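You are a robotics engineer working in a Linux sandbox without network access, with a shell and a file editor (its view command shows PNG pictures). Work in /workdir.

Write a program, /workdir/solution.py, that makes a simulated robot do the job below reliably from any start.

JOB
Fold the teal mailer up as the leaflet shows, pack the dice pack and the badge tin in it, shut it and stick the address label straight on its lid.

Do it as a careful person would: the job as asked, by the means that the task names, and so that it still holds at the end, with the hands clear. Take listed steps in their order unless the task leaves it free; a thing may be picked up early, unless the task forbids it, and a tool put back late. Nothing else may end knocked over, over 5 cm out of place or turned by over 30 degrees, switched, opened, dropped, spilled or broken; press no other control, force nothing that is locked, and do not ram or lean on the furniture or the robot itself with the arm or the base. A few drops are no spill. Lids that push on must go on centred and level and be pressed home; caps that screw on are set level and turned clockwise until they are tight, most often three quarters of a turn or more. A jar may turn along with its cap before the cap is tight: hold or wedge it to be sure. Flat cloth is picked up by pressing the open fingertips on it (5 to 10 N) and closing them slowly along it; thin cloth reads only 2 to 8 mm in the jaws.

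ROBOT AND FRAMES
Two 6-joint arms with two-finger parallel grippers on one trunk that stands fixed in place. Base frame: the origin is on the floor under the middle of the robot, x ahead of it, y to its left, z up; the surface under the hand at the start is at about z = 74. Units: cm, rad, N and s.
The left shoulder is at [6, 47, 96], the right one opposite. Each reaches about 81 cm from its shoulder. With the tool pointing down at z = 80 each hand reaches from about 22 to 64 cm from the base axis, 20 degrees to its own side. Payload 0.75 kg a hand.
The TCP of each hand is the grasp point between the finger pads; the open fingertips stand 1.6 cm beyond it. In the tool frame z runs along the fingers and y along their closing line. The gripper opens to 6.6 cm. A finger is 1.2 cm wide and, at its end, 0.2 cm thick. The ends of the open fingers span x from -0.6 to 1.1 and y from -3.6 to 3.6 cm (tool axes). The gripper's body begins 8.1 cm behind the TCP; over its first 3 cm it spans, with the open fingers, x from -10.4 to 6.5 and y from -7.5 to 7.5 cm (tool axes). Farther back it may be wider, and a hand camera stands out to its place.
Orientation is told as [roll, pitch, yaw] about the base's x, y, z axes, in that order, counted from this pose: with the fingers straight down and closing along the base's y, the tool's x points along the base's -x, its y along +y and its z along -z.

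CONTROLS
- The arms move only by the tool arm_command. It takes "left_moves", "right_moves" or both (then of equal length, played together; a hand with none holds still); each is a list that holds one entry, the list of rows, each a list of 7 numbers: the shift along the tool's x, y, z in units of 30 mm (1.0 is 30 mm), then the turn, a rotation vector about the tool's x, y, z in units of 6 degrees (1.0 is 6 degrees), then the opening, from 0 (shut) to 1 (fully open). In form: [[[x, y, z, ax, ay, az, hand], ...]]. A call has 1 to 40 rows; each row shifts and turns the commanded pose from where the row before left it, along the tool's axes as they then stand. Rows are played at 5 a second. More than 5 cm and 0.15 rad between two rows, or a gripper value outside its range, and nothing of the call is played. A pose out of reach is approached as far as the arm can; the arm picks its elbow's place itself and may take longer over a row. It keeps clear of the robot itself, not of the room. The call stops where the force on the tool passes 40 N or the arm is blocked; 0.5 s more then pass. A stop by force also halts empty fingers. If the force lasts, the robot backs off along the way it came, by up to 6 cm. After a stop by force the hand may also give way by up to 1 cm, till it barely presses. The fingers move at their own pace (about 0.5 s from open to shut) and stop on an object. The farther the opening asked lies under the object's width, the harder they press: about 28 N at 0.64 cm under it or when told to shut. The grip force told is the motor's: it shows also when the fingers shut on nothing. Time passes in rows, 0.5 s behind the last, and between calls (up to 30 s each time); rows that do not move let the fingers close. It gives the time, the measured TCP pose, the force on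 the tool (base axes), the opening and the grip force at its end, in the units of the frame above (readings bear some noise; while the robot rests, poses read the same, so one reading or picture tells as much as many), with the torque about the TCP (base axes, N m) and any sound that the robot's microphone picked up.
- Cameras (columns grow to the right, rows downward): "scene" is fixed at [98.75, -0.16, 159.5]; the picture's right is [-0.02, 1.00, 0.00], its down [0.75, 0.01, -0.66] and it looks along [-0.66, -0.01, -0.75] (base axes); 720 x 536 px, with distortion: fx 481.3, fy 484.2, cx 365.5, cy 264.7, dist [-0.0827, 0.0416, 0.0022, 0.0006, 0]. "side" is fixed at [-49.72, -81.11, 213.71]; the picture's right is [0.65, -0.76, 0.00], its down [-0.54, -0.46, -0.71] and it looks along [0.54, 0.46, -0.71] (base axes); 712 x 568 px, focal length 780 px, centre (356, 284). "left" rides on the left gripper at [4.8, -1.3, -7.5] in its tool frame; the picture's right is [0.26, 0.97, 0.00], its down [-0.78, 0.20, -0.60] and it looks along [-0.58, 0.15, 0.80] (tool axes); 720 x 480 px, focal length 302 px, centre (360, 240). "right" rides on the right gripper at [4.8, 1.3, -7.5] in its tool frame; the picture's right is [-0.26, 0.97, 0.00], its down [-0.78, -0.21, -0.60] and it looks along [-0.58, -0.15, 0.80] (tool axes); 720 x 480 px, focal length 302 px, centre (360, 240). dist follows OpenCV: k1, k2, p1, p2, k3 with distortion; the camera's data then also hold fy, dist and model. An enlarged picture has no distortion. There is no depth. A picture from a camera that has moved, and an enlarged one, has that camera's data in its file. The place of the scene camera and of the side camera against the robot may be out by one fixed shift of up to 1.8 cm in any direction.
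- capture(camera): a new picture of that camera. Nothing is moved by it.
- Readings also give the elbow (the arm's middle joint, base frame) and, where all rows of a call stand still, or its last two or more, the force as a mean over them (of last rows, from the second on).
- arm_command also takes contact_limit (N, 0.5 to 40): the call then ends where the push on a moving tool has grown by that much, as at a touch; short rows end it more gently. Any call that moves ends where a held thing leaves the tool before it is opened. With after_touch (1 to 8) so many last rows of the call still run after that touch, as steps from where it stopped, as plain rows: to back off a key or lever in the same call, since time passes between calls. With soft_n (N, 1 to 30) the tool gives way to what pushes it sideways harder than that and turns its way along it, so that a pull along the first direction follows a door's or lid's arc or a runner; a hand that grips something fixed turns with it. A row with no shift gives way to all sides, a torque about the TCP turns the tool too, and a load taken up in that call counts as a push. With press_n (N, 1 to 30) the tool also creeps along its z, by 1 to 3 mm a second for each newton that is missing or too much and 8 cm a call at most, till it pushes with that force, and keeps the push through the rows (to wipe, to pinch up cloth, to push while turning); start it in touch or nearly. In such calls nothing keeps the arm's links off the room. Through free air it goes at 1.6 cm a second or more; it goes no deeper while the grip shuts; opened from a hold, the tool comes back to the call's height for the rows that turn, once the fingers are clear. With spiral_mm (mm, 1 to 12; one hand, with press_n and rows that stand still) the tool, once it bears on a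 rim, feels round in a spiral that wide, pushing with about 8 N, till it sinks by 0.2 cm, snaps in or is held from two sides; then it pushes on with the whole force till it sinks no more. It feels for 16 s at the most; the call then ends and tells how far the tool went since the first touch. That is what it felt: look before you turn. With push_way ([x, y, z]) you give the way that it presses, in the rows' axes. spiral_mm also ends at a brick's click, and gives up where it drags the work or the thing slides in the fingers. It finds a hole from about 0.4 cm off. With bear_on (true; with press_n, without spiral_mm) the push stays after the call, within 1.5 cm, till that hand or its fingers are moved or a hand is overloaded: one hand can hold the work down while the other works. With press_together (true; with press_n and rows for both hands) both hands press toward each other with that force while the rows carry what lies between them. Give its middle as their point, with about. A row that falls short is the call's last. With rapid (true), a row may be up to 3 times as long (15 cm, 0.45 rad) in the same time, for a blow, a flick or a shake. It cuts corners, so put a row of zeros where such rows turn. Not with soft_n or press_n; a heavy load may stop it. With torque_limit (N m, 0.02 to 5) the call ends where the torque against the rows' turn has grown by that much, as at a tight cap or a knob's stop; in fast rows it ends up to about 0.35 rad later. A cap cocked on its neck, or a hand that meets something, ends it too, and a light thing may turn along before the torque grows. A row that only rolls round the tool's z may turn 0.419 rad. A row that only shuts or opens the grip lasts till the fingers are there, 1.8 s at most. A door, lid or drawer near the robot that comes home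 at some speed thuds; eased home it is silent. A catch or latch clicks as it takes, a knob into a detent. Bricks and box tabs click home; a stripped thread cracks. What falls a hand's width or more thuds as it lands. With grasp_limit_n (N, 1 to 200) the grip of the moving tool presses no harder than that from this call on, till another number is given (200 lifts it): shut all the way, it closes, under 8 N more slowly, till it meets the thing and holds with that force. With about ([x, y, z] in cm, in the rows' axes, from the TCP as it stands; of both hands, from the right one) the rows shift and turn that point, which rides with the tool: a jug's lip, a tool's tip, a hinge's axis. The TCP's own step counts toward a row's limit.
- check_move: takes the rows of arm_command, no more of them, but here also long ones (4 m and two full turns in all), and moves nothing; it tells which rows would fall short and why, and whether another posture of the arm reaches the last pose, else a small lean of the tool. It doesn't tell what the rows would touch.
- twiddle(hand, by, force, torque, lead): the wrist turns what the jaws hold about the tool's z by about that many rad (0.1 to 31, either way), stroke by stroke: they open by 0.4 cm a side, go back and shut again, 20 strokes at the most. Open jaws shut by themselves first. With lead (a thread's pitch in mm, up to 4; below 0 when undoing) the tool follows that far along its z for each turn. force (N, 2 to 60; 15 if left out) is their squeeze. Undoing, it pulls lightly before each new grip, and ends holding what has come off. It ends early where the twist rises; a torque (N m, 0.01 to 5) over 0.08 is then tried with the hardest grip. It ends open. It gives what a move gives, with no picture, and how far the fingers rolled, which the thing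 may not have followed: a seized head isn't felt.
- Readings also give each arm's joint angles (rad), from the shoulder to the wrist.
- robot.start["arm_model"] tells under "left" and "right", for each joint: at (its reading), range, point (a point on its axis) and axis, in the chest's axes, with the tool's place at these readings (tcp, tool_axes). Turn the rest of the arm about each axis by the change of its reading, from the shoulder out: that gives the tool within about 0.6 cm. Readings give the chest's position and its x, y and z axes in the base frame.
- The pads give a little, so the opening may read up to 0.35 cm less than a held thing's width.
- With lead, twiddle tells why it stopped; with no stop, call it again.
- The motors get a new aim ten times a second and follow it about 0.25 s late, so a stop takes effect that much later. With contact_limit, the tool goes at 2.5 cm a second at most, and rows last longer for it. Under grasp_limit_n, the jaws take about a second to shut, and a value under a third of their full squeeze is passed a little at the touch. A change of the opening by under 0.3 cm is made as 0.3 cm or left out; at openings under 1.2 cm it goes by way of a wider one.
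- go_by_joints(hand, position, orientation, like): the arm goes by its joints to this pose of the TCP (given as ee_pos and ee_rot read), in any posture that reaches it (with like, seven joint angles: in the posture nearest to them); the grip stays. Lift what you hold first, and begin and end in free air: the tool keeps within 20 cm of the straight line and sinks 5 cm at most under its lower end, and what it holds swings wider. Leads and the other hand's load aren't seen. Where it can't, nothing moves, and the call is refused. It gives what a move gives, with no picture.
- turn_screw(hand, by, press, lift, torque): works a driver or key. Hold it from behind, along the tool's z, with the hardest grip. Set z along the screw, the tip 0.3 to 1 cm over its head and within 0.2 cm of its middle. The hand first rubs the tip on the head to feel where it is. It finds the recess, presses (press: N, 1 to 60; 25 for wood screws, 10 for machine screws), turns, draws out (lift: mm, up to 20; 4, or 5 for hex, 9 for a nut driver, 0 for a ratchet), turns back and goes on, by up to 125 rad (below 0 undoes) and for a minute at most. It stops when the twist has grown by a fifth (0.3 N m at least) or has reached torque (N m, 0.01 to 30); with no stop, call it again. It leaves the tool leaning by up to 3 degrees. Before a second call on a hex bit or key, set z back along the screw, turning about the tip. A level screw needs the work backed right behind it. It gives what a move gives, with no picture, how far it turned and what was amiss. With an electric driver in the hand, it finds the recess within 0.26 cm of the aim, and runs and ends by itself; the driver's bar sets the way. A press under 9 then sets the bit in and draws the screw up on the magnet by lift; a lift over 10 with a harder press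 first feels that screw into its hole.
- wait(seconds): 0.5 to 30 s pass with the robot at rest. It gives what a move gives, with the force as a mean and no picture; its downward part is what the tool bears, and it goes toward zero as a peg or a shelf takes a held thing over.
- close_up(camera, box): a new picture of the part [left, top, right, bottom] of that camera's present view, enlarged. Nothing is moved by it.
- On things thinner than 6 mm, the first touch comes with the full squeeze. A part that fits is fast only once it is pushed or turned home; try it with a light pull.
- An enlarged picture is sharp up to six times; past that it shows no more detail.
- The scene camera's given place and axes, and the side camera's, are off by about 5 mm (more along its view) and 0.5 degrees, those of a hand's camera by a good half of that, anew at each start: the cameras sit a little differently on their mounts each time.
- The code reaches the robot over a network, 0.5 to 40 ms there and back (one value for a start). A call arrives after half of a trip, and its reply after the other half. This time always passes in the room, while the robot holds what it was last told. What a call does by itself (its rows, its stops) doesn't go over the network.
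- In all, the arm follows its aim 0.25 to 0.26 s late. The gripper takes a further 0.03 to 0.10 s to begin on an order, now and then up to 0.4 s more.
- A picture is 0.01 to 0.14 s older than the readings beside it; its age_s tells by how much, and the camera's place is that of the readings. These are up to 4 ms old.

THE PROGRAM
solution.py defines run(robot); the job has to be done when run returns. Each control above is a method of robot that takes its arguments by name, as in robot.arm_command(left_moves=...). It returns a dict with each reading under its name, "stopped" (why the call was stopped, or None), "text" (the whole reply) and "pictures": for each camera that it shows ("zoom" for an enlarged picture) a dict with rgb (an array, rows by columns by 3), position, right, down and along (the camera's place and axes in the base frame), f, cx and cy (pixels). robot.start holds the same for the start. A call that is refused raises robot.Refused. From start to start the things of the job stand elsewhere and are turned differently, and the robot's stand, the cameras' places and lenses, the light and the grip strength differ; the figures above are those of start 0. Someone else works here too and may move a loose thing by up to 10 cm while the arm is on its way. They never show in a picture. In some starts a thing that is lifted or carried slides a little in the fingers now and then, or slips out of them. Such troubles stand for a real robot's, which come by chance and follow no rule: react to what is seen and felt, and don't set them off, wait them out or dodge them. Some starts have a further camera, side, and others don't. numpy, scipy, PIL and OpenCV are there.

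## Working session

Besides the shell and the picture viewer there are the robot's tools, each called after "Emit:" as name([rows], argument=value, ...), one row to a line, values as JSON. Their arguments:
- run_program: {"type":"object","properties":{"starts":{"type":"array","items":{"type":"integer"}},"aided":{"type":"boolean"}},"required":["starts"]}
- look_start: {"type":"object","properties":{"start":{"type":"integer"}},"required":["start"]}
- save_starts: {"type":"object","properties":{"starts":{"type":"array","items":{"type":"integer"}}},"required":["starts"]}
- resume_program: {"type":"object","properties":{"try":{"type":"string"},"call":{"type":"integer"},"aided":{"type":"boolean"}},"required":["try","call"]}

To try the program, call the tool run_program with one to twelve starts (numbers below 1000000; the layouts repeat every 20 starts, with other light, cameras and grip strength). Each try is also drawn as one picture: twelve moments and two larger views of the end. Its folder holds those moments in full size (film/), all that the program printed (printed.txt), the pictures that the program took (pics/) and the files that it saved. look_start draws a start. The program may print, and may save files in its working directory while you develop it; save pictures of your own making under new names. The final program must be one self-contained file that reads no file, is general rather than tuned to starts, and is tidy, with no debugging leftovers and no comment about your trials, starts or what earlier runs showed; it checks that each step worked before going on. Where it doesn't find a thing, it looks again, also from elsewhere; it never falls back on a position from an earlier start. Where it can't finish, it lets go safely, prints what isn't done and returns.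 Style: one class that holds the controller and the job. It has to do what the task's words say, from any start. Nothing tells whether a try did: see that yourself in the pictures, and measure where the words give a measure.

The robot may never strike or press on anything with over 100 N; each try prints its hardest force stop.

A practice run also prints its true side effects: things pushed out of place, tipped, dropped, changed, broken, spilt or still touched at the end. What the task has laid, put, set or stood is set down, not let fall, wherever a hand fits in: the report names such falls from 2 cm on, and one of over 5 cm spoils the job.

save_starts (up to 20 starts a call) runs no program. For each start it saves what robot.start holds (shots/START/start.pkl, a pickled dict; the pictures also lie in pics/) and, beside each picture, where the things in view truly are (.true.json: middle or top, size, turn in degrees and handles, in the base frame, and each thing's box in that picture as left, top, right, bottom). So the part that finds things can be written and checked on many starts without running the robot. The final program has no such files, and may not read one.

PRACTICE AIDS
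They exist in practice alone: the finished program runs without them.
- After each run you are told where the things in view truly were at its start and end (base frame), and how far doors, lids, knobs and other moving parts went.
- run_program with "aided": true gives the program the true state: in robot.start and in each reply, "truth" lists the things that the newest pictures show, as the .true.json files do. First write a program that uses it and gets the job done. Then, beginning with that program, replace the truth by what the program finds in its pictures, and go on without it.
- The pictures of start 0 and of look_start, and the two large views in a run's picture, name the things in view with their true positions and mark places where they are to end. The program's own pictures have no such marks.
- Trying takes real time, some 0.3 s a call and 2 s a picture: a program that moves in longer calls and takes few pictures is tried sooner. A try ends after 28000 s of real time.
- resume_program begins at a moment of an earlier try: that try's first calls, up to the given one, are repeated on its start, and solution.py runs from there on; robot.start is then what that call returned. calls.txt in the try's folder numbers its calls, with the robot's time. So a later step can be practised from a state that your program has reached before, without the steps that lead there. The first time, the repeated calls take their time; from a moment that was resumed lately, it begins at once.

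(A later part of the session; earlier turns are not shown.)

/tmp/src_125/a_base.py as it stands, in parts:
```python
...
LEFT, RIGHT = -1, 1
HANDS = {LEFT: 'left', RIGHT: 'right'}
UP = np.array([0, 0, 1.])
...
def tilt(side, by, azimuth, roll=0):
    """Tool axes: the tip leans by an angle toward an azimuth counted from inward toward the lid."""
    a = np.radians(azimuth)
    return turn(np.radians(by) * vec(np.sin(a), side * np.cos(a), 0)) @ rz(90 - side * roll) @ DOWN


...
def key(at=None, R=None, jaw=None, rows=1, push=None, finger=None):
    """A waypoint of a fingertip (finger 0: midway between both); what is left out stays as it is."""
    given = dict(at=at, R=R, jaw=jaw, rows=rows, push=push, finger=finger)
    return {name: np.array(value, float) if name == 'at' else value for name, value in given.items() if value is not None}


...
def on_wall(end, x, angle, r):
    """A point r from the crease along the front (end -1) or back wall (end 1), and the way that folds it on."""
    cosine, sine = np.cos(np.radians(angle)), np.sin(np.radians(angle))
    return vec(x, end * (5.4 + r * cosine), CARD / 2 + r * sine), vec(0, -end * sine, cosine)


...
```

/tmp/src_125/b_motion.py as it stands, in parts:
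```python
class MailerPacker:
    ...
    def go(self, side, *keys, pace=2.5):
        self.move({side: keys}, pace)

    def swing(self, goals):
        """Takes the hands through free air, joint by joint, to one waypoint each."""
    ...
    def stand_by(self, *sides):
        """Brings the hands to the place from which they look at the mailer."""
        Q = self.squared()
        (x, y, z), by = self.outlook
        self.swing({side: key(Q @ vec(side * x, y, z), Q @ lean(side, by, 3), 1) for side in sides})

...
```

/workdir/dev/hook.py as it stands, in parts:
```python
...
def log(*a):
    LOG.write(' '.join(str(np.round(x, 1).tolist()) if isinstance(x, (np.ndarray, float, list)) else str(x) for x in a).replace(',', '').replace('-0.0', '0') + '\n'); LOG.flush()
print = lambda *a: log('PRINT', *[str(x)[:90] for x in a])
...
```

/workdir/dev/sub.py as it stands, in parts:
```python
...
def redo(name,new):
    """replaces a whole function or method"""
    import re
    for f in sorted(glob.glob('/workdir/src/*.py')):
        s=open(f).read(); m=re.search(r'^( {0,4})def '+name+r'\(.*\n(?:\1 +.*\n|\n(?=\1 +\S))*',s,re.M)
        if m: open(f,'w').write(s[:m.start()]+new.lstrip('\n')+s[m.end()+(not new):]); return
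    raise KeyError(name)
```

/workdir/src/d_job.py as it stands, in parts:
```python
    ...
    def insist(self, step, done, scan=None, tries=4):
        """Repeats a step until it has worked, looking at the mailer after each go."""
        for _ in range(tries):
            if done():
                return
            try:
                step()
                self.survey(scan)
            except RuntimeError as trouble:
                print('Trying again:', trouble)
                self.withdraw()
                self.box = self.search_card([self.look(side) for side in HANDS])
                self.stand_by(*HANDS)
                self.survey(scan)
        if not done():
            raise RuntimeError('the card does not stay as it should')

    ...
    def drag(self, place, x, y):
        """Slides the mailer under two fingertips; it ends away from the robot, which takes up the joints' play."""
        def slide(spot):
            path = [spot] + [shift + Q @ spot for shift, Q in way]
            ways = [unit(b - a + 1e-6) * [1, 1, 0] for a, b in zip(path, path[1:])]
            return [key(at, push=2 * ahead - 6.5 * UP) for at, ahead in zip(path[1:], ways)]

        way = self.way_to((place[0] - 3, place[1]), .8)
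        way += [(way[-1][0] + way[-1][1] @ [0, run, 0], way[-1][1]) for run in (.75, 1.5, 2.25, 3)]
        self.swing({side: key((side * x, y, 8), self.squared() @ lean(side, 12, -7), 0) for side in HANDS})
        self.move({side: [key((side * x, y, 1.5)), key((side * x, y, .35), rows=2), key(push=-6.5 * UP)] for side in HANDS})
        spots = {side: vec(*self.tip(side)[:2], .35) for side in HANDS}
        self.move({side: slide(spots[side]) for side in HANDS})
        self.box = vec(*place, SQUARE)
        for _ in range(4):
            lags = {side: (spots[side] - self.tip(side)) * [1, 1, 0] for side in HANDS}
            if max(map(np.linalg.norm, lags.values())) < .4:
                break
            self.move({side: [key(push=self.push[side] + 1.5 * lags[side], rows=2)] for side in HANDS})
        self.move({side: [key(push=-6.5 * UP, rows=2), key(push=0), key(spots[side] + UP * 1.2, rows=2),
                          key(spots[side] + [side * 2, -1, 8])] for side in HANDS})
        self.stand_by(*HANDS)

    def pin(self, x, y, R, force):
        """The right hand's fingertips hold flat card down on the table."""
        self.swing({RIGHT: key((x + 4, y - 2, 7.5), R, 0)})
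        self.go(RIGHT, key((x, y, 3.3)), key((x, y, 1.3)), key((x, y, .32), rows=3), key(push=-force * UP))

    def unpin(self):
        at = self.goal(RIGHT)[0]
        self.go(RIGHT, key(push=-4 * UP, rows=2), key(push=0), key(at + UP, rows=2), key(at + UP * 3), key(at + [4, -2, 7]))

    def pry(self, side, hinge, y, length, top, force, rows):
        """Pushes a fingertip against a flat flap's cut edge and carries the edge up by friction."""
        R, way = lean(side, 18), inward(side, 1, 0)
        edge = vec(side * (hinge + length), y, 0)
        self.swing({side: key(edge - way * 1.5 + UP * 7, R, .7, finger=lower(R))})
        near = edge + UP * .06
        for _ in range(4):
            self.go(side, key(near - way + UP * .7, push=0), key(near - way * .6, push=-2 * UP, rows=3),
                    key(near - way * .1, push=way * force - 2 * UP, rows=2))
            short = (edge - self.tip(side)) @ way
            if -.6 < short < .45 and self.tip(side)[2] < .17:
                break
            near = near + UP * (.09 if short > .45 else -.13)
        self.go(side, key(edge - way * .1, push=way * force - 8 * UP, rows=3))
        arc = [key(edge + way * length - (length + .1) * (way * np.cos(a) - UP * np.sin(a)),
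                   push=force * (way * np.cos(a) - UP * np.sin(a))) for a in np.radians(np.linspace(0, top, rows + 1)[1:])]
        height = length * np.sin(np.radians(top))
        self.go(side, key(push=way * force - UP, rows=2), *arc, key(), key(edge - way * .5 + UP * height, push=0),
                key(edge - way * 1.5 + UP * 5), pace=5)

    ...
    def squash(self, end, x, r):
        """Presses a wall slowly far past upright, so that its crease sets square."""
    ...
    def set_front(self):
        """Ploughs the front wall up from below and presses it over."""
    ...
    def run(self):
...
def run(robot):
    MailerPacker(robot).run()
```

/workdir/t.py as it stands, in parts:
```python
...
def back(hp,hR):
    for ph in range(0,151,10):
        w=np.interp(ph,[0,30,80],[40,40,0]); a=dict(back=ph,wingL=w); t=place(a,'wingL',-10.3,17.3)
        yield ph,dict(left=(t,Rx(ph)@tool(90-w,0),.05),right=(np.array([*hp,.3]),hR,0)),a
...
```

```bash
cd /workdir && dev/l . | cut -c1-200
```

```text
/workdir/runs/127_start104
== 4 folding the front wall @148 t=376 cpu=0
152 L [-1.4 -12.7 8.7] [0.1 0 0.1] 0.00 [-5 9 3] 
155 L [5.0 -12.4 7.3] [0 0.0 0.2] 0.00 [-3 12 3] 
158 L [5.0 -12.3 0.8] [0 0.1 0.1] 0.00 [-4 10 5] 
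161 L [4.9 -7.2 5.2] [-0.1 0.3 0.2] 0.00 [0 -1 -8] 
164 L [4.5 -4.3 5.8] [-0.5 1.4 0.4] 0.00 [-7 13 3] fw=106 
167 L [4.5 -2.5 5.3] [-0.5 1.1 0.2] 0.00 [-10 13 4] fw=121 
170 L [4.6 -1.0 4.1] [-0.4 0.8 0.2] 0.00 [-9 12 6] fw=141 
173 L [4.6 -0.5 3.5] [-0.4 0.9 0.1] 0.00 [-9 12 5] fw=147 
176 L [4.6 -0.5 3.3] [-0.4 0.8 0] 0.00 [-10 12 8] 
179 L [4.6 -0.3 3.2] [-0.4 0.8 0.0] 0.00 [-10 10 8] rfe=-38 lfe=-38 fw=150 
182 L [4.6 -0.2 3.0] [-0.4 0.8 0.0] 0.00 [-8 6 10] rfe=-44 lfe=-44 fw=152 
185 L [4.6 -0.1 2.8] [-0.4 0.8 0.0] 0.00 [-11 11 9] rfe=-53 lfe=-53 fw=155 
188 L [4.6 0 2.7] [-0.4 0.8 0] 0.00 [-7 4 10] rfe=-57 lfe=-57 
191 L [4.5 0.1 2.2] [-0.5 0.8 0] 0.00 [-10 9 12] rfe=-68 lfe=-68 fw=160 
194 L [4.6 0.2 2.1] [-0.4 0.7 0.2] 0.00 [-14 11 15] rfe=-73 lfe=-73 fw=162 
198 L [5.2 -1.6 4.5] [0.2 0.4 0.4] 0.00 [9 -14 -7] rfe=-39 lfe=-39 fw=133 
201 L [5.2 -4.4 5.9] [0.2 0.5 0.6] 0.00 [8 -14 -5] fw=103 
204 L [5.4 -8.9 6.4] [0.4 0.0 0.2] 0.00 [7 -14 -8] fw=82 
207 L [-1.1 -9.2 8.2] [0.4 0.2 0.1] 0.00 [6 -13 -6] 
210 L [-7.8 -9.9 10.0] [0.2 0.1 0] 0.00 [5 -12 -6] 
213 R [11.9 -1.1 0.7] [-0.1 0.4 0.4] 0.00 [-1 -2 4] 
216 R [12.0 -1.4 3.5] [0 0.1 0.2] 0.00 [9 6 -10] 
219 R [16.2 -3.3 7.3] [0.2 0.2 0.0] 0.00 [9 5 -8] 
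224 set_front [0.0 -0.1 -0.8] 394 91 7 | fw 82/82 lfe -33/-39 rfe -28/-39
PRINT Not done: folding the front wall (the card does not stay as it should).
END 230 t 441.6
```

```bash
cd /workdir && cat > /tmp/e.py <<'EOF'
import sys; sys.path.insert(0,'dev'); from sub import *
redo('set_front', '''    def set_front(self):
        """Ploughs the front wall up from below and presses it over; on the wall's edge the fingertip would drag it back."""
        def wall(angle, r, force=0, rows=1):
            at, way = on_wall(-1, 5, angle, r)
            return key(at, push=way * force, rows=rows)

        first = max(8, self.folds['front'] - 15)
        start, lever = on_wall(-1, 5, 0, 7)[0], np.interp(first, [20, 60], [4.8, 4.2])
        plough = [wall(angle, np.interp(angle, [45, 100], [5.2, lever]), np.interp(angle, [15, 45], [.5, 2.2]))
                  for angle in range(15, 136, 8) if angle > first]
        self.pin(12, -1.5, tilt(RIGHT, 42, -5, -100), 16)
        self.swing({LEFT: key((-8, -13, 10), tilt(LEFT, 15, 60, 30), 0)})
        self.go(LEFT, key(start + UP * 7, tilt(LEFT, 34, 58, 30)), key(start + UP * .55), wall(first, lever + .5), *plough,
                wall(142, lever, 4, 4))
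        self.squash(-1, 5, lever)
        self.go(LEFT, *[wall(angle, lever - .4) for angle in range(143, 70, -12)], wall(60, 7), key((-8, -10, 10)))
        self.unpin()
        self.stand_by(*HANDS)
        self.folds.update({'front': 92, 'left front ear': -31, 'right front ear': -31})
''')
EOF
python3 /tmp/e.py; dev/mk 4 4 125_start104 s134; dev/rd 125_start109 59 134 L | grep -vE "swing|pin" | cut -c1-200
```

```text
125_start104 call 134
63 pry 130 | L w4.58 F -10 6 4 @ -9.8 15.3 0.4 e 3.4 -2.3 0.4
64 pry 132 | L w4.83 F -16 18 5 @ -13.0 17.2 -0.1 e 0.2 -0.4 -0.0
65 pry 133 | L w4.79 F -6 12 4 @ -12.9 17.3 -0.0 e 0.3 -0.3 -0.0
66 pry 136 | L w4.58 F 13 -9 -6 @ -14.5 17.7 5.2 e 0.1 0.1 0.2
68 scoop 148 | L w0.00 F 2 -1 2 @ -10.5 18.1 2.4 e 0.1 0.1 0.2
69 leave 150 | L w2.59 F 1 -1 -8 @ -15.0 20.0 6.0 e 0.0 0.1 0.1
79 pry 184 | L w4.58 F -10 6 4 @ -9.7 15.5 0.6 e 3.5 -2.1 0.5
80 pry 186 | L w4.83 F -14 19 5 @ -13.0 17.5 -0.0 e 0.2 -0.1 0.0
81 pry 187 | L w4.79 F -6 14 5 @ -13.0 17.4 -0.1 e 0.2 -0.2 -0.1
82 pry 190 | L w4.58 F 14 -8 -6 @ -14.6 17.7 5.3 e 0.1 0.1 0.3
84 scoop 203 | L w0.00 F 0 0 4 @ -10.4 18.1 2.6 e 0.1 0.1 0.3
85 leave 205 | L w2.59 F 6 -1 -8 @ -14.9 20.0 6.2 e 0.2 0.1 0.4
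95 pry 238 | L w4.58 F -12 8 5 @ -9.8 15.6 0.8 e 3.4 -2.0 0.7
96 pry 240 | L w4.58 F -9 6 4 @ -9.7 15.4 0.6 e 3.5 -2.2 0.7
97 pry 242 | L w4.83 F -14 20 7 @ -12.9 17.4 -0.1 e 0.4 -0.2 0.1
98 pry 243 | L w4.72 F 9 4 -6 @ -12.9 17.4 -0.1 e 0.4 -0.2 -0.1
99 pry 246 | L w4.58 F 14 -8 -6 @ -14.5 17.6 5.4 e 0.1 0.0 0.4
101 scoop 259 | L w0.00 F 4 -1 3 @ -10.4 17.8 2.5 e 0.2 -0.2 0.2
102 leave 261 | L w2.59 F 0 -1 -8 @ -15.0 19.9 6.2 e 0.0 0.1 0.3
112 pry 293 | L w4.87 F -12 18 4 @ -13.0 17.3 0.2 e 0.2 -0.3 0.1
113 pry 296 | L w4.87 F -15 19 5 @ -13.0 17.2 -0.0 e 0.3 -0.4 0.0
114 pry 297 | L w4.83 F 2 8 3 @ -12.9 17.2 -0.0 e 0.3 -0.4 -0.0
115 pry 300 | L w4.58 F 14 -9 -6 @ -14.5 17.7 5.4 e 0.2 0.1 0.4
117 scoop 312 | L w0.21 F -4 1 3 @ -10.7 18.2 2.5 e -0.1 0.2 0.3
121 raise_back 330 | L w0.21 F -10 3 1 @ -11.6 12.0 11.0 e -0.2 0.3 -0.1
125 raise_back 345 | L w0.21 F 0 5 11 @ -11.3 -2.3 10.6 e 0.1 0.5 0.8
126 wait 350 | L w0.21 F 0 5 10 @ -11.3 -2.5 10.4 e 0.1 0.3 0.7
127 raise_back 354 | L w0.21 F 10 -2 -9 @ -11.2 7.7 12.7 e 0.2 0.1 0.2
128 leave 358 | L w3.33 F 8 -1 -8 @ -18.7 1.1 15.1 e 0.2 0.3 0.3
```

Emit:
resume_program(try="125_start104", call=134, aided=true)

```text
start 104: the program ran to its end; ended at 395 s after 23 calls; force stops 0; side effects: none; picture: runs/128_start104/film.png
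truly, at the start (base frame, cm): teal mailer middle [28.6, -1.1, 74.1], turned -97.0 degrees; dice pack middle [24.8, 27.8, 74.9], turned 49.0 degrees; teal mailer inside top [29.0, -1.1, 74.3], turned -97.0 degrees; badge tin middle [40.3, 39.6, 74.8], turned -103.0 degrees; address label middle [55.6, -47.4, 81.5], turned -110.0 degrees; teal mailer left inner wall middle [30.8, 17.6, 74.1], turned to 0.0 degrees (shut 90.0, open 0.0); teal mailer left back ear middle [38.1, 9.2, 74.1], turned to 0.0 degrees (shut 90.0, open 0.0); teal mailer left wall top middle [30.4, 14.4, 74.1], turned to 0.0 degrees (shut 90.0, open 0.0); teal mailer left outer wall middle [30.1, 11.1, 74.1], turned to -0.0 degrees (shut 90.0, open 0.0); teal mailer right back ear middle [35.4, -13.4, 74.1], turned to 0.0 degrees (shut 90.0, open 0.0); teal mailer right outer wall middle [27.1, -13.3, 74.1], turned to -0.0 degrees (shut 90.0, open 0.0); teal mailer left lid wing middle [46.3, 7.2, 74.1], turned to 0.0 degrees (shut 90.0, open 0.0); teal mailer right wall top middle [26.8, -16.6, 74.1], turned to 0.0 degrees (shut 90.0, open 0.0); teal mailer back wall middle [36.9, -2.1, 74.1], turned to -0.0 degrees (shut 90.0, open 0.0); teal mailer right lid wing middle [43.9, -13.3, 74.1], turned to 0.0 degrees (shut 90.0, open 0.0); teal mailer right inner wall middle [26.4, -19.8, 74.1], turned to 0.0 degrees (shut 90.0, open 0.0)
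truly, at the end (base frame, cm): teal mailer middle [43.1, 1.4, 74.2], turned -91.0 degrees; dice pack middle [24.8, 27.8, 74.9], turned 49.0 degrees; teal mailer inside top [43.5, 1.4, 74.3], turned -91.0 degrees; badge tin middle [40.3, 39.6, 74.8], turned -103.0 degrees; address label middle [55.6, -47.4, 81.5], turned -110.0 degrees; teal mailer left lid wing middle [47.7, 11.7, 85.2], turned to 2.7 degrees (shut 90.0, open 0.0); teal mailer left front ear middle [36.6, 12.4, 77.0], turned to -32.9 degrees (shut 90.0, open 0.0); teal mailer right lid wing middle [47.5, -9.0, 85.2], turned to 0.6 degrees (shut 90.0, open 0.0); teal mailer left inner wall middle [43.2, 20.2, 74.3], turned to 1.3 degrees (shut 90.0, open 0.0); teal mailer right front ear middle [36.4, -9.6, 77.0], turned to -32.9 degrees (shut 90.0, open 0.0); teal mailer right inner wall middle [42.9, -17.4, 74.2], turned to 0.2 degrees (shut 90.0, open 0.0); teal mailer tuck flap middle [46.2, 1.3, 92.9], turned to 0.1 degrees (shut 90.0, open 0.0); teal mailer left wall top middle [43.2, 17.0, 74.2], turned to 1.2 degrees (shut 90.0, open 0.0); teal mailer right wall top middle [42.9, -14.2, 74.2], turned to 1.1 degrees (shut 90.0, open 0.0); teal mailer left outer wall middle [43.2, 13.7, 74.1], turned to 0.0 degrees (shut 90.0, open 0.0); teal mailer right outer wall middle [42.9, -10.9, 74.2], turned to -0.0 degrees (shut 90.0, open 0.0)
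truly, parts that move: teal mailer left inner wall turns from 90 (shut) to 0 (open) degrees: 0 at the start, 0 to 1.3 on the way, 1.3 at the end; teal mailer left back ear turns from 90 (shut) to 0 (open) degrees: 0 at the start, 0 to 0 on the way, 0 at the end; teal mailer left wall top turns from 90 (shut) to 0 (open) degrees: 0 at the start, -0.2 to 1.2 on the way, 1.2 at the end; teal mailer left outer wall turns from 90 (shut) to 0 (open) degrees: -0 at the start, -0 to -0 on the way, 0 at the end; teal mailer right back ear turns from 90 (shut) to 0 (open) degrees: 0 at the start, -36.9 to 0 on the way, -36.8 at the end; teal mailer right outer wall turns from 90 (shut) to 0 (open) degrees: -0 at the start, -0.1 to 0.1 on the way, -0 at the end; teal mailer left lid wing turns from 90 (shut) to 0 (open) degrees: 0 at the start, 0 to 2.7 on the way, 2.7 at the end; teal mailer right wall top turns from 90 (shut) to 0 (open) degrees: 0 at the start, -0.2 to 1.2 on the way, 1.1 at the end
```

```bash
cd /workdir && dev/l . | cut -c1-200; dev/rd . 134 170 L | grep -E "squash|wait|set_front"; dev/mk 4 4 125_start104 s148
```

```text
/workdir/runs/128_start104
== 4 folding the front wall @134 t=330 cpu=0
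151 set_front [0 -0.1 0.2] 545 98 8 | fw 93/94 bw 88/88 lfe -27/-33 rfe -30/-33
PRINT The mailer is folded packed shut and labelled.
END 157 t 394.7
138 set_front 352 | L w0.00 F -14 13 11 @ 5.3 -1.9 3.4 e 0.3 -0.3 0.3
139 squash 354 | L w0.00 F -14 12 13 @ 5.3 -1.5 2.8 e 0.3 -0.3 0.4
140 squash 356 | L w0.00 F -10 4 11 @ 5.4 -1.4 2.7 e 0.4 -0.2 0.2
141 squash 357 | L w0.00 F -8 0 10 @ 5.3 -1.3 2.6 e 0.3 -0.1 0.3
142 squash 359 | L w0.00 F -13 9 12 @ 5.3 -1.2 2.5 e 0.3 -0.1 0.2
143 squash 360 | L w0.00 F -11 2 12 @ 5.3 -1.2 2.4 e 0.3 -0.2 0.3
144 squash 362 | L w0.00 F -11 4 12 @ 5.3 -1.1 2.2 e 0.3 -0.1 0.1
145 squash 363 | L w0.00 F -12 6 13 @ 5.3 -1.0 1.9 e 0.3 -0.1 0.1
146 wait 365 | L w0.00 F -10 0 10 @ 5.2 -0.9 1.8 e 0.2 -0.0 -0.1
147 set_front 369 | L w0.00 F 7 -9 -6 @ -7.9 -9.8 9.9 e 0.1 0.2 -0.1
125_start104 call 148
```

Emit:
resume_program(try="125_start104", call=148, aided=true)

```text
start 104: the program ran to its end; ended at 431 s after 18 calls; force stops 0; side effects: none; picture: runs/129_start104/film.png
truly, at the start (base frame, cm): teal mailer middle [28.6, -1.1, 74.1], turned -97.0 degrees; dice pack middle [24.8, 27.8, 74.9], turned 49.0 degrees; teal mailer inside top [29.0, -1.1, 74.3], turned -97.0 degrees; badge tin middle [40.3, 39.6, 74.8], turned -103.0 degrees; address label middle [55.6, -47.4, 81.5], turned -110.0 degrees; teal mailer left inner wall middle [30.8, 17.6, 74.1], turned to 0.0 degrees (shut 90.0, open 0.0); teal mailer left back ear middle [38.1, 9.2, 74.1], turned to 0.0 degrees (shut 90.0, open 0.0); teal mailer left wall top middle [30.4, 14.4, 74.1], turned to 0.0 degrees (shut 90.0, open 0.0); teal mailer left outer wall middle [30.1, 11.1, 74.1], turned to -0.0 degrees (shut 90.0, open 0.0); teal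 mailer right back ear middle [35.4, -13.4, 74.1], turned to 0.0 degrees (shut 90.0, open 0.0); teal mailer right outer wall middle [27.1, -13.3, 74.1], turned to -0.0 degrees (shut 90.0, open 0.0); teal mailer left lid wing middle [46.3, 7.2, 74.1], turned to 0.0 degrees (shut 90.0, open 0.0); teal mailer right wall top middle [26.8, -16.6, 74.1], turned to 0.0 degrees (shut 90.0, open 0.0); teal mailer back wall middle [36.9, -2.1, 74.1], turned to -0.0 degrees (shut 90.0, open 0.0); teal mailer right lid wing middle [43.9, -13.3, 74.1], turned to 0.0 degrees (shut 90.0, open 0.0); teal mailer right inner wall middle [26.4, -19.8, 74.1], turned to 0.0 degrees (shut 90.0, open 0.0)
truly, at the end (base frame, cm): teal mailer middle [43.3, 1.6, 74.1], turned -90.0 degrees; dice pack middle [24.8, 27.8, 74.9], turned 49.0 degrees; teal mailer inside top [43.7, 1.6, 74.3], turned -90.0 degrees; badge tin middle [40.3, 39.6, 74.8], turned -103.0 degrees; address label middle [55.6, -47.4, 81.5], turned -110.0 degrees; teal mailer left lid wing middle [47.9, 11.9, 85.2], turned to 2.6 degrees (shut 90.0, open 0.0); teal mailer left front ear middle [36.8, 12.5, 77.1], turned to -37.8 degrees (shut 90.0, open 0.0); teal mailer right lid wing middle [47.9, -8.8, 85.2], turned to 0.6 degrees (shut 90.0, open 0.0); teal mailer left inner wall middle [43.4, 20.4, 74.3], turned to 1.2 degrees (shut 90.0, open 0.0); teal mailer right front ear middle [36.7, -9.2, 77.1], turned to -37.8 degrees (shut 90.0, open 0.0); teal mailer tuck flap middle [46.5, 1.6, 92.9], turned to 0.1 degrees (shut 90.0, open 0.0); teal mailer right inner wall middle [43.2, -17.2, 74.2], turned to 0.2 degrees (shut 90.0, open 0.0); teal mailer left wall top middle [43.4, 17.2, 74.2], turned to 1.2 degrees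 (shut 90.0, open 0.0); teal mailer right wall top middle [43.2, -14.0, 74.2], turned to 1.1 degrees (shut 90.0, open 0.0); teal mailer left outer wall middle [43.4, 13.9, 74.1], turned to -0.0 degrees (shut 90.0, open 0.0); teal mailer right outer wall middle [43.2, -10.7, 74.2], turned to 0.0 degrees (shut 90.0, open 0.0)
truly, parts that move: teal mailer left inner wall turns from 90 (shut) to 0 (open) degrees: 0 at the start, 0 to 1.3 on the way, 1.2 at the end; teal mailer left back ear turns from 90 (shut) to 0 (open) degrees: 0 at the start, 0 to 0 on the way, 0 at the end; teal mailer left wall top turns from 90 (shut) to 0 (open) degrees: 0 at the start, 0 to 1.2 on the way, 1.2 at the end; teal mailer left outer wall turns from 90 (shut) to 0 (open) degrees: -0 at the start, -0 to -0 on the way, -0 at the end; teal mailer right back ear turns from 90 (shut) to 0 (open) degrees: 0 at the start, -36.8 to 0 on the way, -36.8 at the end; teal mailer right outer wall turns from 90 (shut) to 0 (open) degrees: -0 at the start, -0.1 to -0 on the way, 0 at the end; teal mailer left lid wing turns from 90 (shut) to 0 (open) degrees: 0 at the start, 0 to 2.7 on the way, 2.6 at the end; teal mailer right wall top turns from 90 (shut) to 0 (open) degrees: 0 at the start, 0 to 1.1 on the way, 1.1 at the end
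```

```bash
cd /workdir && dev/l . | cut -c1-200; dev/rd . 134 190 L | grep -E "squash|wait|set_front"
```

```text
/workdir/runs/129_start104
== 4 folding the front wall @148 t=376 cpu=0
160 set_front [0.1 0 -0.5] 538 95 5 | fw 93/95 lfe -31/-38 rfe -34/-38
PRINT The mailer is folded packed shut and labelled.
END 166 t 431.4
152 set_front 396 | L w0.00 F -11 14 10 @ 4.6 -1.5 2.7 e -0.4 0.6 -0.1
153 squash 399 | L w0.00 F -10 7 12 @ 4.6 -1.2 2.2 e -0.4 0.5 0.0
154 squash 400 | L w0.00 F -14 15 15 @ 4.6 -1.0 1.8 e -0.4 0.4 0.1
155 wait 402 | L w0.00 F -14 13 14 @ 4.6 -1.1 1.7 e -0.4 0.4 -0.0
156 set_front 406 | L w0.00 F 6 -11 -5 @ -7.7 -9.9 10.0 e 0.3 0.1 0.0
```

```bash
cd /workdir && cat > dev/rep.py <<'EOF'
#!/usr/bin/env python3
# rep.py run... : surveys per stage and step
import sys,glob,collections,re
tot=collections.defaultdict(list); names=[]
for a in sys.argv[1:]:
  for d in sorted(glob.glob(f'/workdir/runs/{a}*')):
    c=collections.Counter(); st=None; seen=set()
    for l in open(d+'/log.txt'):
        if l.startswith('== '): st=int(l.split()[1]); seen.add(st)
        elif '|' in l and re.match(r'\d+ \w+ \[',l): c[st,l.split()[1]]+=1
        elif 'Trying again' in l: c[st,'AGAIN']+=1
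    for k,v in c.items(): tot[k].append((v,d.split('/')[-1].replace('start','')))
for k in sorted(tot):
    h=collections.Counter(v for v,_ in tot[k]); print(k,dict(sorted(h.items())),[n for v,n in tot[k] if v>2 or k[1]=='AGAIN'])
EOF
python3 dev/rep.py 107 112 117 125
```

```text
(0, 'calibrate') {1: 44} []
(1, 'AGAIN') {1: 1} ['117_175']
(1, 'make_room') {1: 1} []
(1, 'move_aside') {1: 6, 2: 2} []
(2, 'calibrate') {1: 43} []
(2, 'drag') {1: 25, 2: 18} []
(3, 'drag') {1: 43} []
(3, 'raise_back') {1: 41, 2: 1, 4: 1} ['125_109']
(3, 'set_back') {1: 43} []
(4, 'drag') {1: 43} []
(4, 'raise_front') {1: 42, 2: 1} []
(4, 'set_front') {1: 40, 2: 1, 4: 2} ['125_104', '125_109']
(5, 'fold_ears') {1: 41} []
(5, 'fold_ears_in') {1: 41} []
(6, 'AGAIN') {1: 1} ['117_83']
(6, 'fold_side') {1: 1} []
(6, 'leave') {2: 41} []
(6, 'pry_side') {1: 40, 3: 1} ['117_166']
(7, 'AGAIN') {1: 1} ['112_75']
(7, 'leave') {1: 41} []
(7, 'lock_side') {1: 1} []
(8, 'fold_ears') {1: 41} []
(8, 'fold_ears_in') {1: 41} []
(9, 'fold_side') {1: 41} []
(9, 'leave') {2: 41} []
(9, 'pry_side') {1: 41} []
(10, 'leave') {1: 41} []
(11, 'AGAIN') {1: 4} ['112_73', '112_77', '117_172', '125_110']
(11, 'look_inside') {2: 36, 3: 5} ['107_70', '112_73', '112_77', '117_172', '125_110']
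(12, 'leave') {2: 41} []
(13, 'crease_tuck') {1: 41} []
(13, 'leave') {1: 40, 6: 1} ['117_103']
(13, 'reopen') {3: 1} ['117_103']
(14, 'leave') {2: 40} []
```

```bash
cd /workdir && for r in 125_start100 125_start102 125_start103 125_start104 125_start105 125_start107 125_start108 125_start110 125_start111 125_start114 125_start149; do a=$(dev/l $r 3 3 | grep "^==" | sed -e 's/.*@//' | cut -d' ' -f1); echo "$r"; dev/rd $r $a $((a+9)) L | grep -E "pry" | head -n -1 | cut -c1-200; done; dev/l 125_start109 0 2; dev/m 125_start109 2 700 075_left 091_left 2>/dev/null; ls runs/125_start109/pics | tr '\n' ' ' | cut -c1-1500
```

```text
125_start100
58 pry 124 | L w4.75 F -16 19 6 @ -13.0 17.1 -0.0 e 0.3 -0.5 -0.1
59 pry 126 | L w4.72 F -14 19 13 @ -12.9 17.1 -0.0 e 0.4 -0.5 -0.0
125_start102
58 pry 125 | L w4.75 F -14 20 5 @ -12.9 17.3 0.1 e 0.3 -0.3 0.1
59 pry 126 | L w4.72 F -11 17 15 @ -12.9 17.3 0.1 e 0.3 -0.3 0.1
125_start103
62 pry 129 | L w4.77 F -14 19 6 @ -13.1 17.4 0.0 e 0.2 -0.2 -0.1
63 pry 130 | L w4.72 F -10 17 15 @ -13.0 17.4 -0.1 e 0.2 -0.2 -0.1
125_start104
66 pry 130 | L w4.80 F -10 16 5 @ -12.9 17.3 -0.0 e 0.3 -0.3 -0.1
67 pry 131 | L w4.72 F -15 19 13 @ -12.9 17.4 -0.0 e 0.3 -0.2 -0.0
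125_start105
73 pry 156 | L w4.84 F -10 16 8 @ -13.0 17.6 0.0 e 0.3 -0.0 -0.0
74 pry 157 | L w4.76 F -1 11 13 @ -13.0 17.6 -0.1 e 0.3 -0.0 -0.1
125_start107
70 pry 148 | L w4.89 F -18 24 5 @ -13.2 17.5 -0.0 e 0.1 -0.1 -0.1
71 pry 149 | L w4.81 F -13 21 14 @ -13.1 17.5 -0.1 e 0.1 -0.1 -0.1
125_start108
73 pry 144 | L w4.77 F -16 19 5 @ -13.1 17.3 -0.1 e 0.1 -0.3 -0.1
74 pry 145 | L w4.68 F -11 17 12 @ -13.1 17.3 -0.1 e 0.1 -0.3 -0.1
125_start110
62 pry 129 | L w4.81 F -15 19 6 @ -13.0 17.4 -0.0 e 0.2 -0.2 -0.1
63 pry 130 | L w4.76 F -7 13 13 @ -13.0 17.4 -0.1 e 0.3 -0.2 -0.1
125_start111
117 pry 241 | L w4.75 F -16 22 9 @ -13.0 17.4 0.0 e 0.3 -0.2 -0.0
118 pry 242 | L w4.72 F -15 19 13 @ -13.0 17.3 -0.0 e 0.2 -0.3 -0.0
125_start114
65 pry 136 | L w4.75 F -16 20 6 @ -12.9 17.6 0.0 e 0.4 -0.0 -0.1
66 pry 137 | L w4.72 F -12 18 13 @ -12.9 17.6 0.0 e 0.4 -0.0 0.0
125_start149
59 pry 130 | L w4.79 F -12 17 6 @ -12.8 17.2 0.1 e 0.4 -0.4 0.1
60 pry 131 | L w4.73 F -2 11 15 @ -12.7 17.2 0.1 e 0.5 -0.4 0.1
/workdir/runs/125_start109
== 0 finding the mailer @0 t=0 cpu=0
20 cal agree 0.94 edges [181 136 156 183 117 106 122 91 118 163] box [26.7 5.3 -68.9] gauge [0 -0.2 0.1]
23 calibrate [0.0 0.0 0] 328 94 6 |
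== 1 making room @23 t=44 cpu=12
25   pack met 0.60 [0.3 0 1.8]
27   pack met 0.97 [0.1 0 0.3]
29   tin met 0.90 [0.3 -0.2 0.0]
31   tin met 0.94 [0.2 0 0.0]
== 2 laying the mailer square @32 t=61 cpu=13
43 drag [0 0.1 -0.2] 487 97 2 |
56 cal agree 0.91 edges [243 193 122 113 163 166 142 131] box [32.2 2.6 -87.1] gauge [0.0 -0.2 -0.1]
59 calibrate [0.1 0 -0.1] 490 97 3 |
000_left.json 000_left.png 000_right.json 000_right.png 000_scene.json 000_scene.png 000_side.json 000_side.png 003_left.json 003_left.png 004_right.json 004_right.png 007_left.json 007_left.png 008_right.json 008_right.png 010_left.json 010_left.png 011_right.json 011_right.png 014_left.json 014_left.png 015_right.json 015_right.png 017_left.json 017_left.png 018_right.json 018_right.png 022_left.json 022_left.png 023_right.json 023_right.png 026_left.json 026_left.png 027_right.json 027_right.png 029_left.json 029_left.png 032_left.json 032_left.png 034_left.json 034_left.png 037_left.json 037_left.png 051_left.json 051_left.png 052_right.json 052_right.png 054_left.json 054_left.png 055_right.json 055_right.png 058_left.json 058_left.png 059_right.json 059_right.png 062_left.json 062_left.png 063_right.json 063_right.png 067_left.json 067_left.png 068_right.json 068_right.png 071_left.json 071_left.png 072_right.json 072_right.png 091_left.json 091_left.png 092_right.json 092_right.png 111_left.json 111_left.png 112_right.json 112_right.png 132_left.json 132_left.png 133_right.json 133_right.png 162_left.json 162_left.png 163_right.json 163_right.png 173_left.json 173_left.png 174_right.json 174_right.png 188_left.json 188_left.png 189_right.json 189_right.png 199_left.json 199_left.png 200_right.json 200_right.png 217_left.json 217_left.png 218_right.json 218_right.png 234_left.json 234_left.png 235_right.json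 235_right.png 247_left.json 247_left.png 248_right.json 248_ri
```

```bash
cd /workdir && cat > /tmp/e.py <<'EOF'
import sys; sys.path.insert(0,'dev'); from sub import *
sub('''        near = edge + UP * .06
        for _ in range(4):
            self.go(''','''        for _ in range(4):
            near = edge + UP * .06
            self.go(''')
sub("near = near + UP * (.09 if short > .45 else -.13)","edge = edge + UP * (.09 if short > .45 else -.13)")
EOF
python3 /tmp/e.py; dev/mk 3 4 125_start109
```

```text
125_start109 call 59
```

Emit:
resume_program(try="125_start109", call=59, aided=true)

```text
start 109: the program ran to its end; ended at 400 s after 98 calls; force stops 0; side effects: none; picture: runs/130_start109/film.png
truly, at the start (base frame, cm): teal mailer middle [26.7, 5.5, 74.1], turned -69.0 degrees; dice pack middle [59.0, 33.5, 74.9], turned 150.0 degrees; teal mailer inside top [27.1, 5.6, 74.3], turned -69.0 degrees; badge tin middle [47.9, 32.9, 74.8], turned -176.0 degrees; address label middle [58.4, -42.9, 81.5], turned -69.0 degrees; teal mailer right inner wall middle [33.5, -12.1, 74.1], turned to 0.0 degrees (shut 90.0, open 0.0); teal mailer right wall top middle [32.3, -9.1, 74.1], turned to 0.0 degrees (shut 90.0, open 0.0); teal mailer right outer wall middle [31.2, -6.0, 74.1], turned to -0.0 degrees (shut 90.0, open 0.0); teal mailer right back ear middle [38.5, -2.2, 74.1], turned to 0.0 degrees (shut 90.0, open 0.0); teal mailer right front ear middle [23.2, -8.1, 74.1], turned to -0.0 degrees (shut 90.0, open 0.0); teal mailer left lid wing middle [38.4, 21.1, 74.1], turned to 0.0 degrees (shut 90.0, open 0.0); teal mailer left back ear middle [30.2, 19.0, 74.1], turned to 0.0 degrees (shut 90.0, open 0.0);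 teal mailer right lid wing middle [45.9, 1.8, 74.1], turned to 0.0 degrees (shut 90.0, open 0.0); teal mailer lid middle [42.1, 11.5, 74.1], turned to -0.0 degrees (shut 90.0, open 0.0); teal mailer left outer wall middle [22.2, 16.9, 74.1], turned to -0.0 degrees (shut 90.0, open 0.0); teal mailer left wall top middle [21.0, 20.0, 74.1], turned to 0.0 degrees (shut 90.0, open 0.0)
truly, at the end (base frame, cm): teal mailer middle [41.9, 1.6, 74.2], turned -90.0 degrees; dice pack middle [59.0, 33.5, 74.9], turned 150.0 degrees; teal mailer inside top [42.3, 1.6, 74.3], turned -90.0 degrees; badge tin middle [47.9, 32.9, 74.8], turned -176.0 degrees; address label middle [58.4, -42.9, 81.5], turned -69.0 degrees; teal mailer left lid wing middle [47.3, 12.0, 85.3], turned to 2.8 degrees (shut 90.0, open 0.0); teal mailer left front ear middle [35.5, 12.7, 77.0], turned to -29.5 degrees (shut 90.0, open 0.0); teal mailer right lid wing middle [47.4, -8.7, 85.3], turned to 0.3 degrees (shut 90.0, open 0.0); teal mailer left inner wall middle [41.9, 20.5, 74.3], turned to 1.3 degrees (shut 90.0, open 0.0); teal mailer right front ear middle [35.5, -9.4, 77.0], turned to -29.5 degrees (shut 90.0, open 0.0); teal mailer right inner wall middle [41.9, -17.2, 74.2], turned to 0.2 degrees (shut 90.0, open 0.0); teal mailer left wall top middle [41.9, 17.2, 74.2], turned to 1.2 degrees (shut 90.0, open 0.0); teal mailer tuck flap middle [47.3, 1.7, 93.1], turned to 0.1 degrees (shut 90.0, open 0.0); teal mailer right wall top middle [41.9, -13.9, 74.2], turned to 1.2 degrees (shut 90.0, open 0.0); teal mailer left outer wall middle [41.9, 13.9, 74.2], turned to 0.0 degrees (shut 90.0, open 0.0); teal mailer right outer wall middle [41.9, -10.7, 74.1], turned to -0.0 degrees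 (shut 90.0, open 0.0)
truly, parts that move: teal mailer right inner wall turns from 90 (shut) to 0 (open) degrees: 0 at the start, 0 to 2.1 on the way, 0.2 at the end; teal mailer right wall top turns from 90 (shut) to 0 (open) degrees: 0 at the start, -0.8 to 1.3 on the way, 1.2 at the end; teal mailer right outer wall turns from 90 (shut) to 0 (open) degrees: -0 at the start, -2.9 to 0.2 on the way, -0 at the end; teal mailer right back ear turns from 90 (shut) to 0 (open) degrees: 0 at the start, -76.1 to 0.2 on the way, -37.7 at the end; teal mailer right front ear turns from 90 (shut) to 0 (open) degrees: -0 at the start, -61.6 to 0.2 on the way, -29.5 at the end; teal mailer left lid wing turns from 90 (shut) to 0 (open) degrees: 0 at the start, -4 to 40.3 on the way, 2.8 at the end; teal mailer left back ear turns from 90 (shut) to 0 (open) degrees: 0 at the start, -76.1 to 0.1 on the way, -37.8 at the end; teal mailer right lid wing turns from 90 (shut) to 0 (open) degrees: 0 at the start, 0 to 0.4 on the way, 0.3 at the end
```

```bash
cd /workdir && dev/l . | cut -c1-200; dev/rd . 59 190 L | grep -E "pry|squash"
```

```text
/workdir/runs/130_start109
== 3 folding the back wall @59 t=117 cpu=0
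83 raise_back [0.1 -0.1 0.3] 347 94 1 | bw 62/48 l 2/2 lbe -0/0 rbe -1/0
94 drag [0.1 0 -0.2] 363 92 3 | bw 58/48 l 1/2 lbe -0/0 rbe 0/0
108 set_back [0.2 -0.1 0.3] 456 95 3 | bw 95/96 l 3/4 lbe -42/-38 rbe -40/-38
== 4 folding the front wall @108 t=259 cpu=13
119 drag [0.1 -0.1 0.4] 408 96 3 | bw 88/96
135 raise_front [0.0 -0.1 -0.5] 382 96 2 | fw 16/17 bw 88/89 lfe 22/20
151 set_front [0.0 0 0.0] 531 98 6 | fw 92/93 lfe -27/-30 rfe -28/-30
PRINT The mailer is folded packed shut and labelled.
END 157 t 400.0
63 pry 130 | L w4.87 F -9 16 5 @ -12.9 17.2 0.1 e 0.3 -0.4 -0.0
64 pry 131 | L w4.79 F -8 16 10 @ -12.9 17.2 -0.1 e 0.3 -0.4 -0.1
65 pry 133 | L w4.58 F 12 -6 -6 @ -14.7 17.6 5.4 e -0.1 0.0 0.4
98 squash 240 | L w0.00 F 6 -0 16 @ -3.7 0.9 3.4 e 0.3 -0.2 0.8
99 squash 242 | L w0.00 F 9 -3 15 @ -3.8 0.8 3.1 e 0.2 -0.3 0.6
100 squash 243 | L w0.00 F 9 -2 16 @ -3.9 0.6 3.0 e 0.1 -0.4 0.5
101 squash 245 | L w0.00 F 6 0 17 @ -4.0 0.4 2.6 e -0.0 -0.4 0.3
102 squash 246 | L w0.00 F 10 -3 15 @ -4.2 0.3 2.1 e -0.2 -0.5 0.1
123 pry 294 | L w4.79 F -5 10 5 @ -14.0 -8.2 0.1 e 0.0 -0.2 0.0
124 pry 295 | L w4.72 F -4 10 11 @ -14.0 -8.1 0.0 e 0.0 -0.1 0.0
125 pry 298 | L w4.65 F 5 -7 -7 @ -15.4 -8.1 5.2 e 0.0 -0.1 0.2
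140 squash 359 | L w0.00 F -10 6 15 @ 5.0 -1.4 2.8 e 0.0 -0.1 0.3
141 squash 361 | L w0.00 F -12 9 12 @ 5.0 -1.2 2.6 e -0.0 -0.0 0.2
142 squash 362 | L w0.00 F -12 8 15 @ 5.1 -1.1 2.6 e 0.1 -0.1 0.4
143 squash 364 | L w0.00 F -9 0 11 @ 5.1 -1.2 2.4 e 0.1 -0.1 0.2
144 squash 366 | L w0.00 F -10 2 13 @ 5.1 -1.0 2.4 e 0.1 -0.0 0.3
145 squash 367 | L w0.00 F -10 3 11 @ 5.0 -0.8 2.1 e 0.0 0.1 0.2
```

```bash
cd /workdir && python3 dev/dr.py 3 2>&1 | tail -12; dev/mk
```

```text
3 roll_side<insist:1172 26 r.fing/front=0.3@24
3 roll_side<insist:1179 12 r.fing/front=0.3@11 r.fing/rfe=0.3@11
3 roll_side<insist:1182 8 r.fing/front=0.3@7 r.fing/rfe=0.3@7
3 roll_side<insist:1183 10 r.fing/front=0.3@4 r.fing/rfe=0.3@6
3 pick<pack:1379 14 l.fing/leaflet=-0.3@6
3 fold_wing<insist:1233 24 rsing=0.25
3 leave<fold_wing:565 9 rsing=0.25
3 press_strip<crease_tuck:1244 13 r.fing/row=0.5@12 r.fing/rwt=0.5@12
3 release_strip<crease_tuck:1248 7 r.fing/row=0.5@0 r.fing/rwt=0.5@0
3 press_strip<shut_lid:1244 13 r.fing/row=0.5@12 r.fing/rwt=0.5@12
3 release_strip<shut_lid:1248 7 r.fing/row=0.5@0 r.fing/rwt=0.5@0
rows 4630
```

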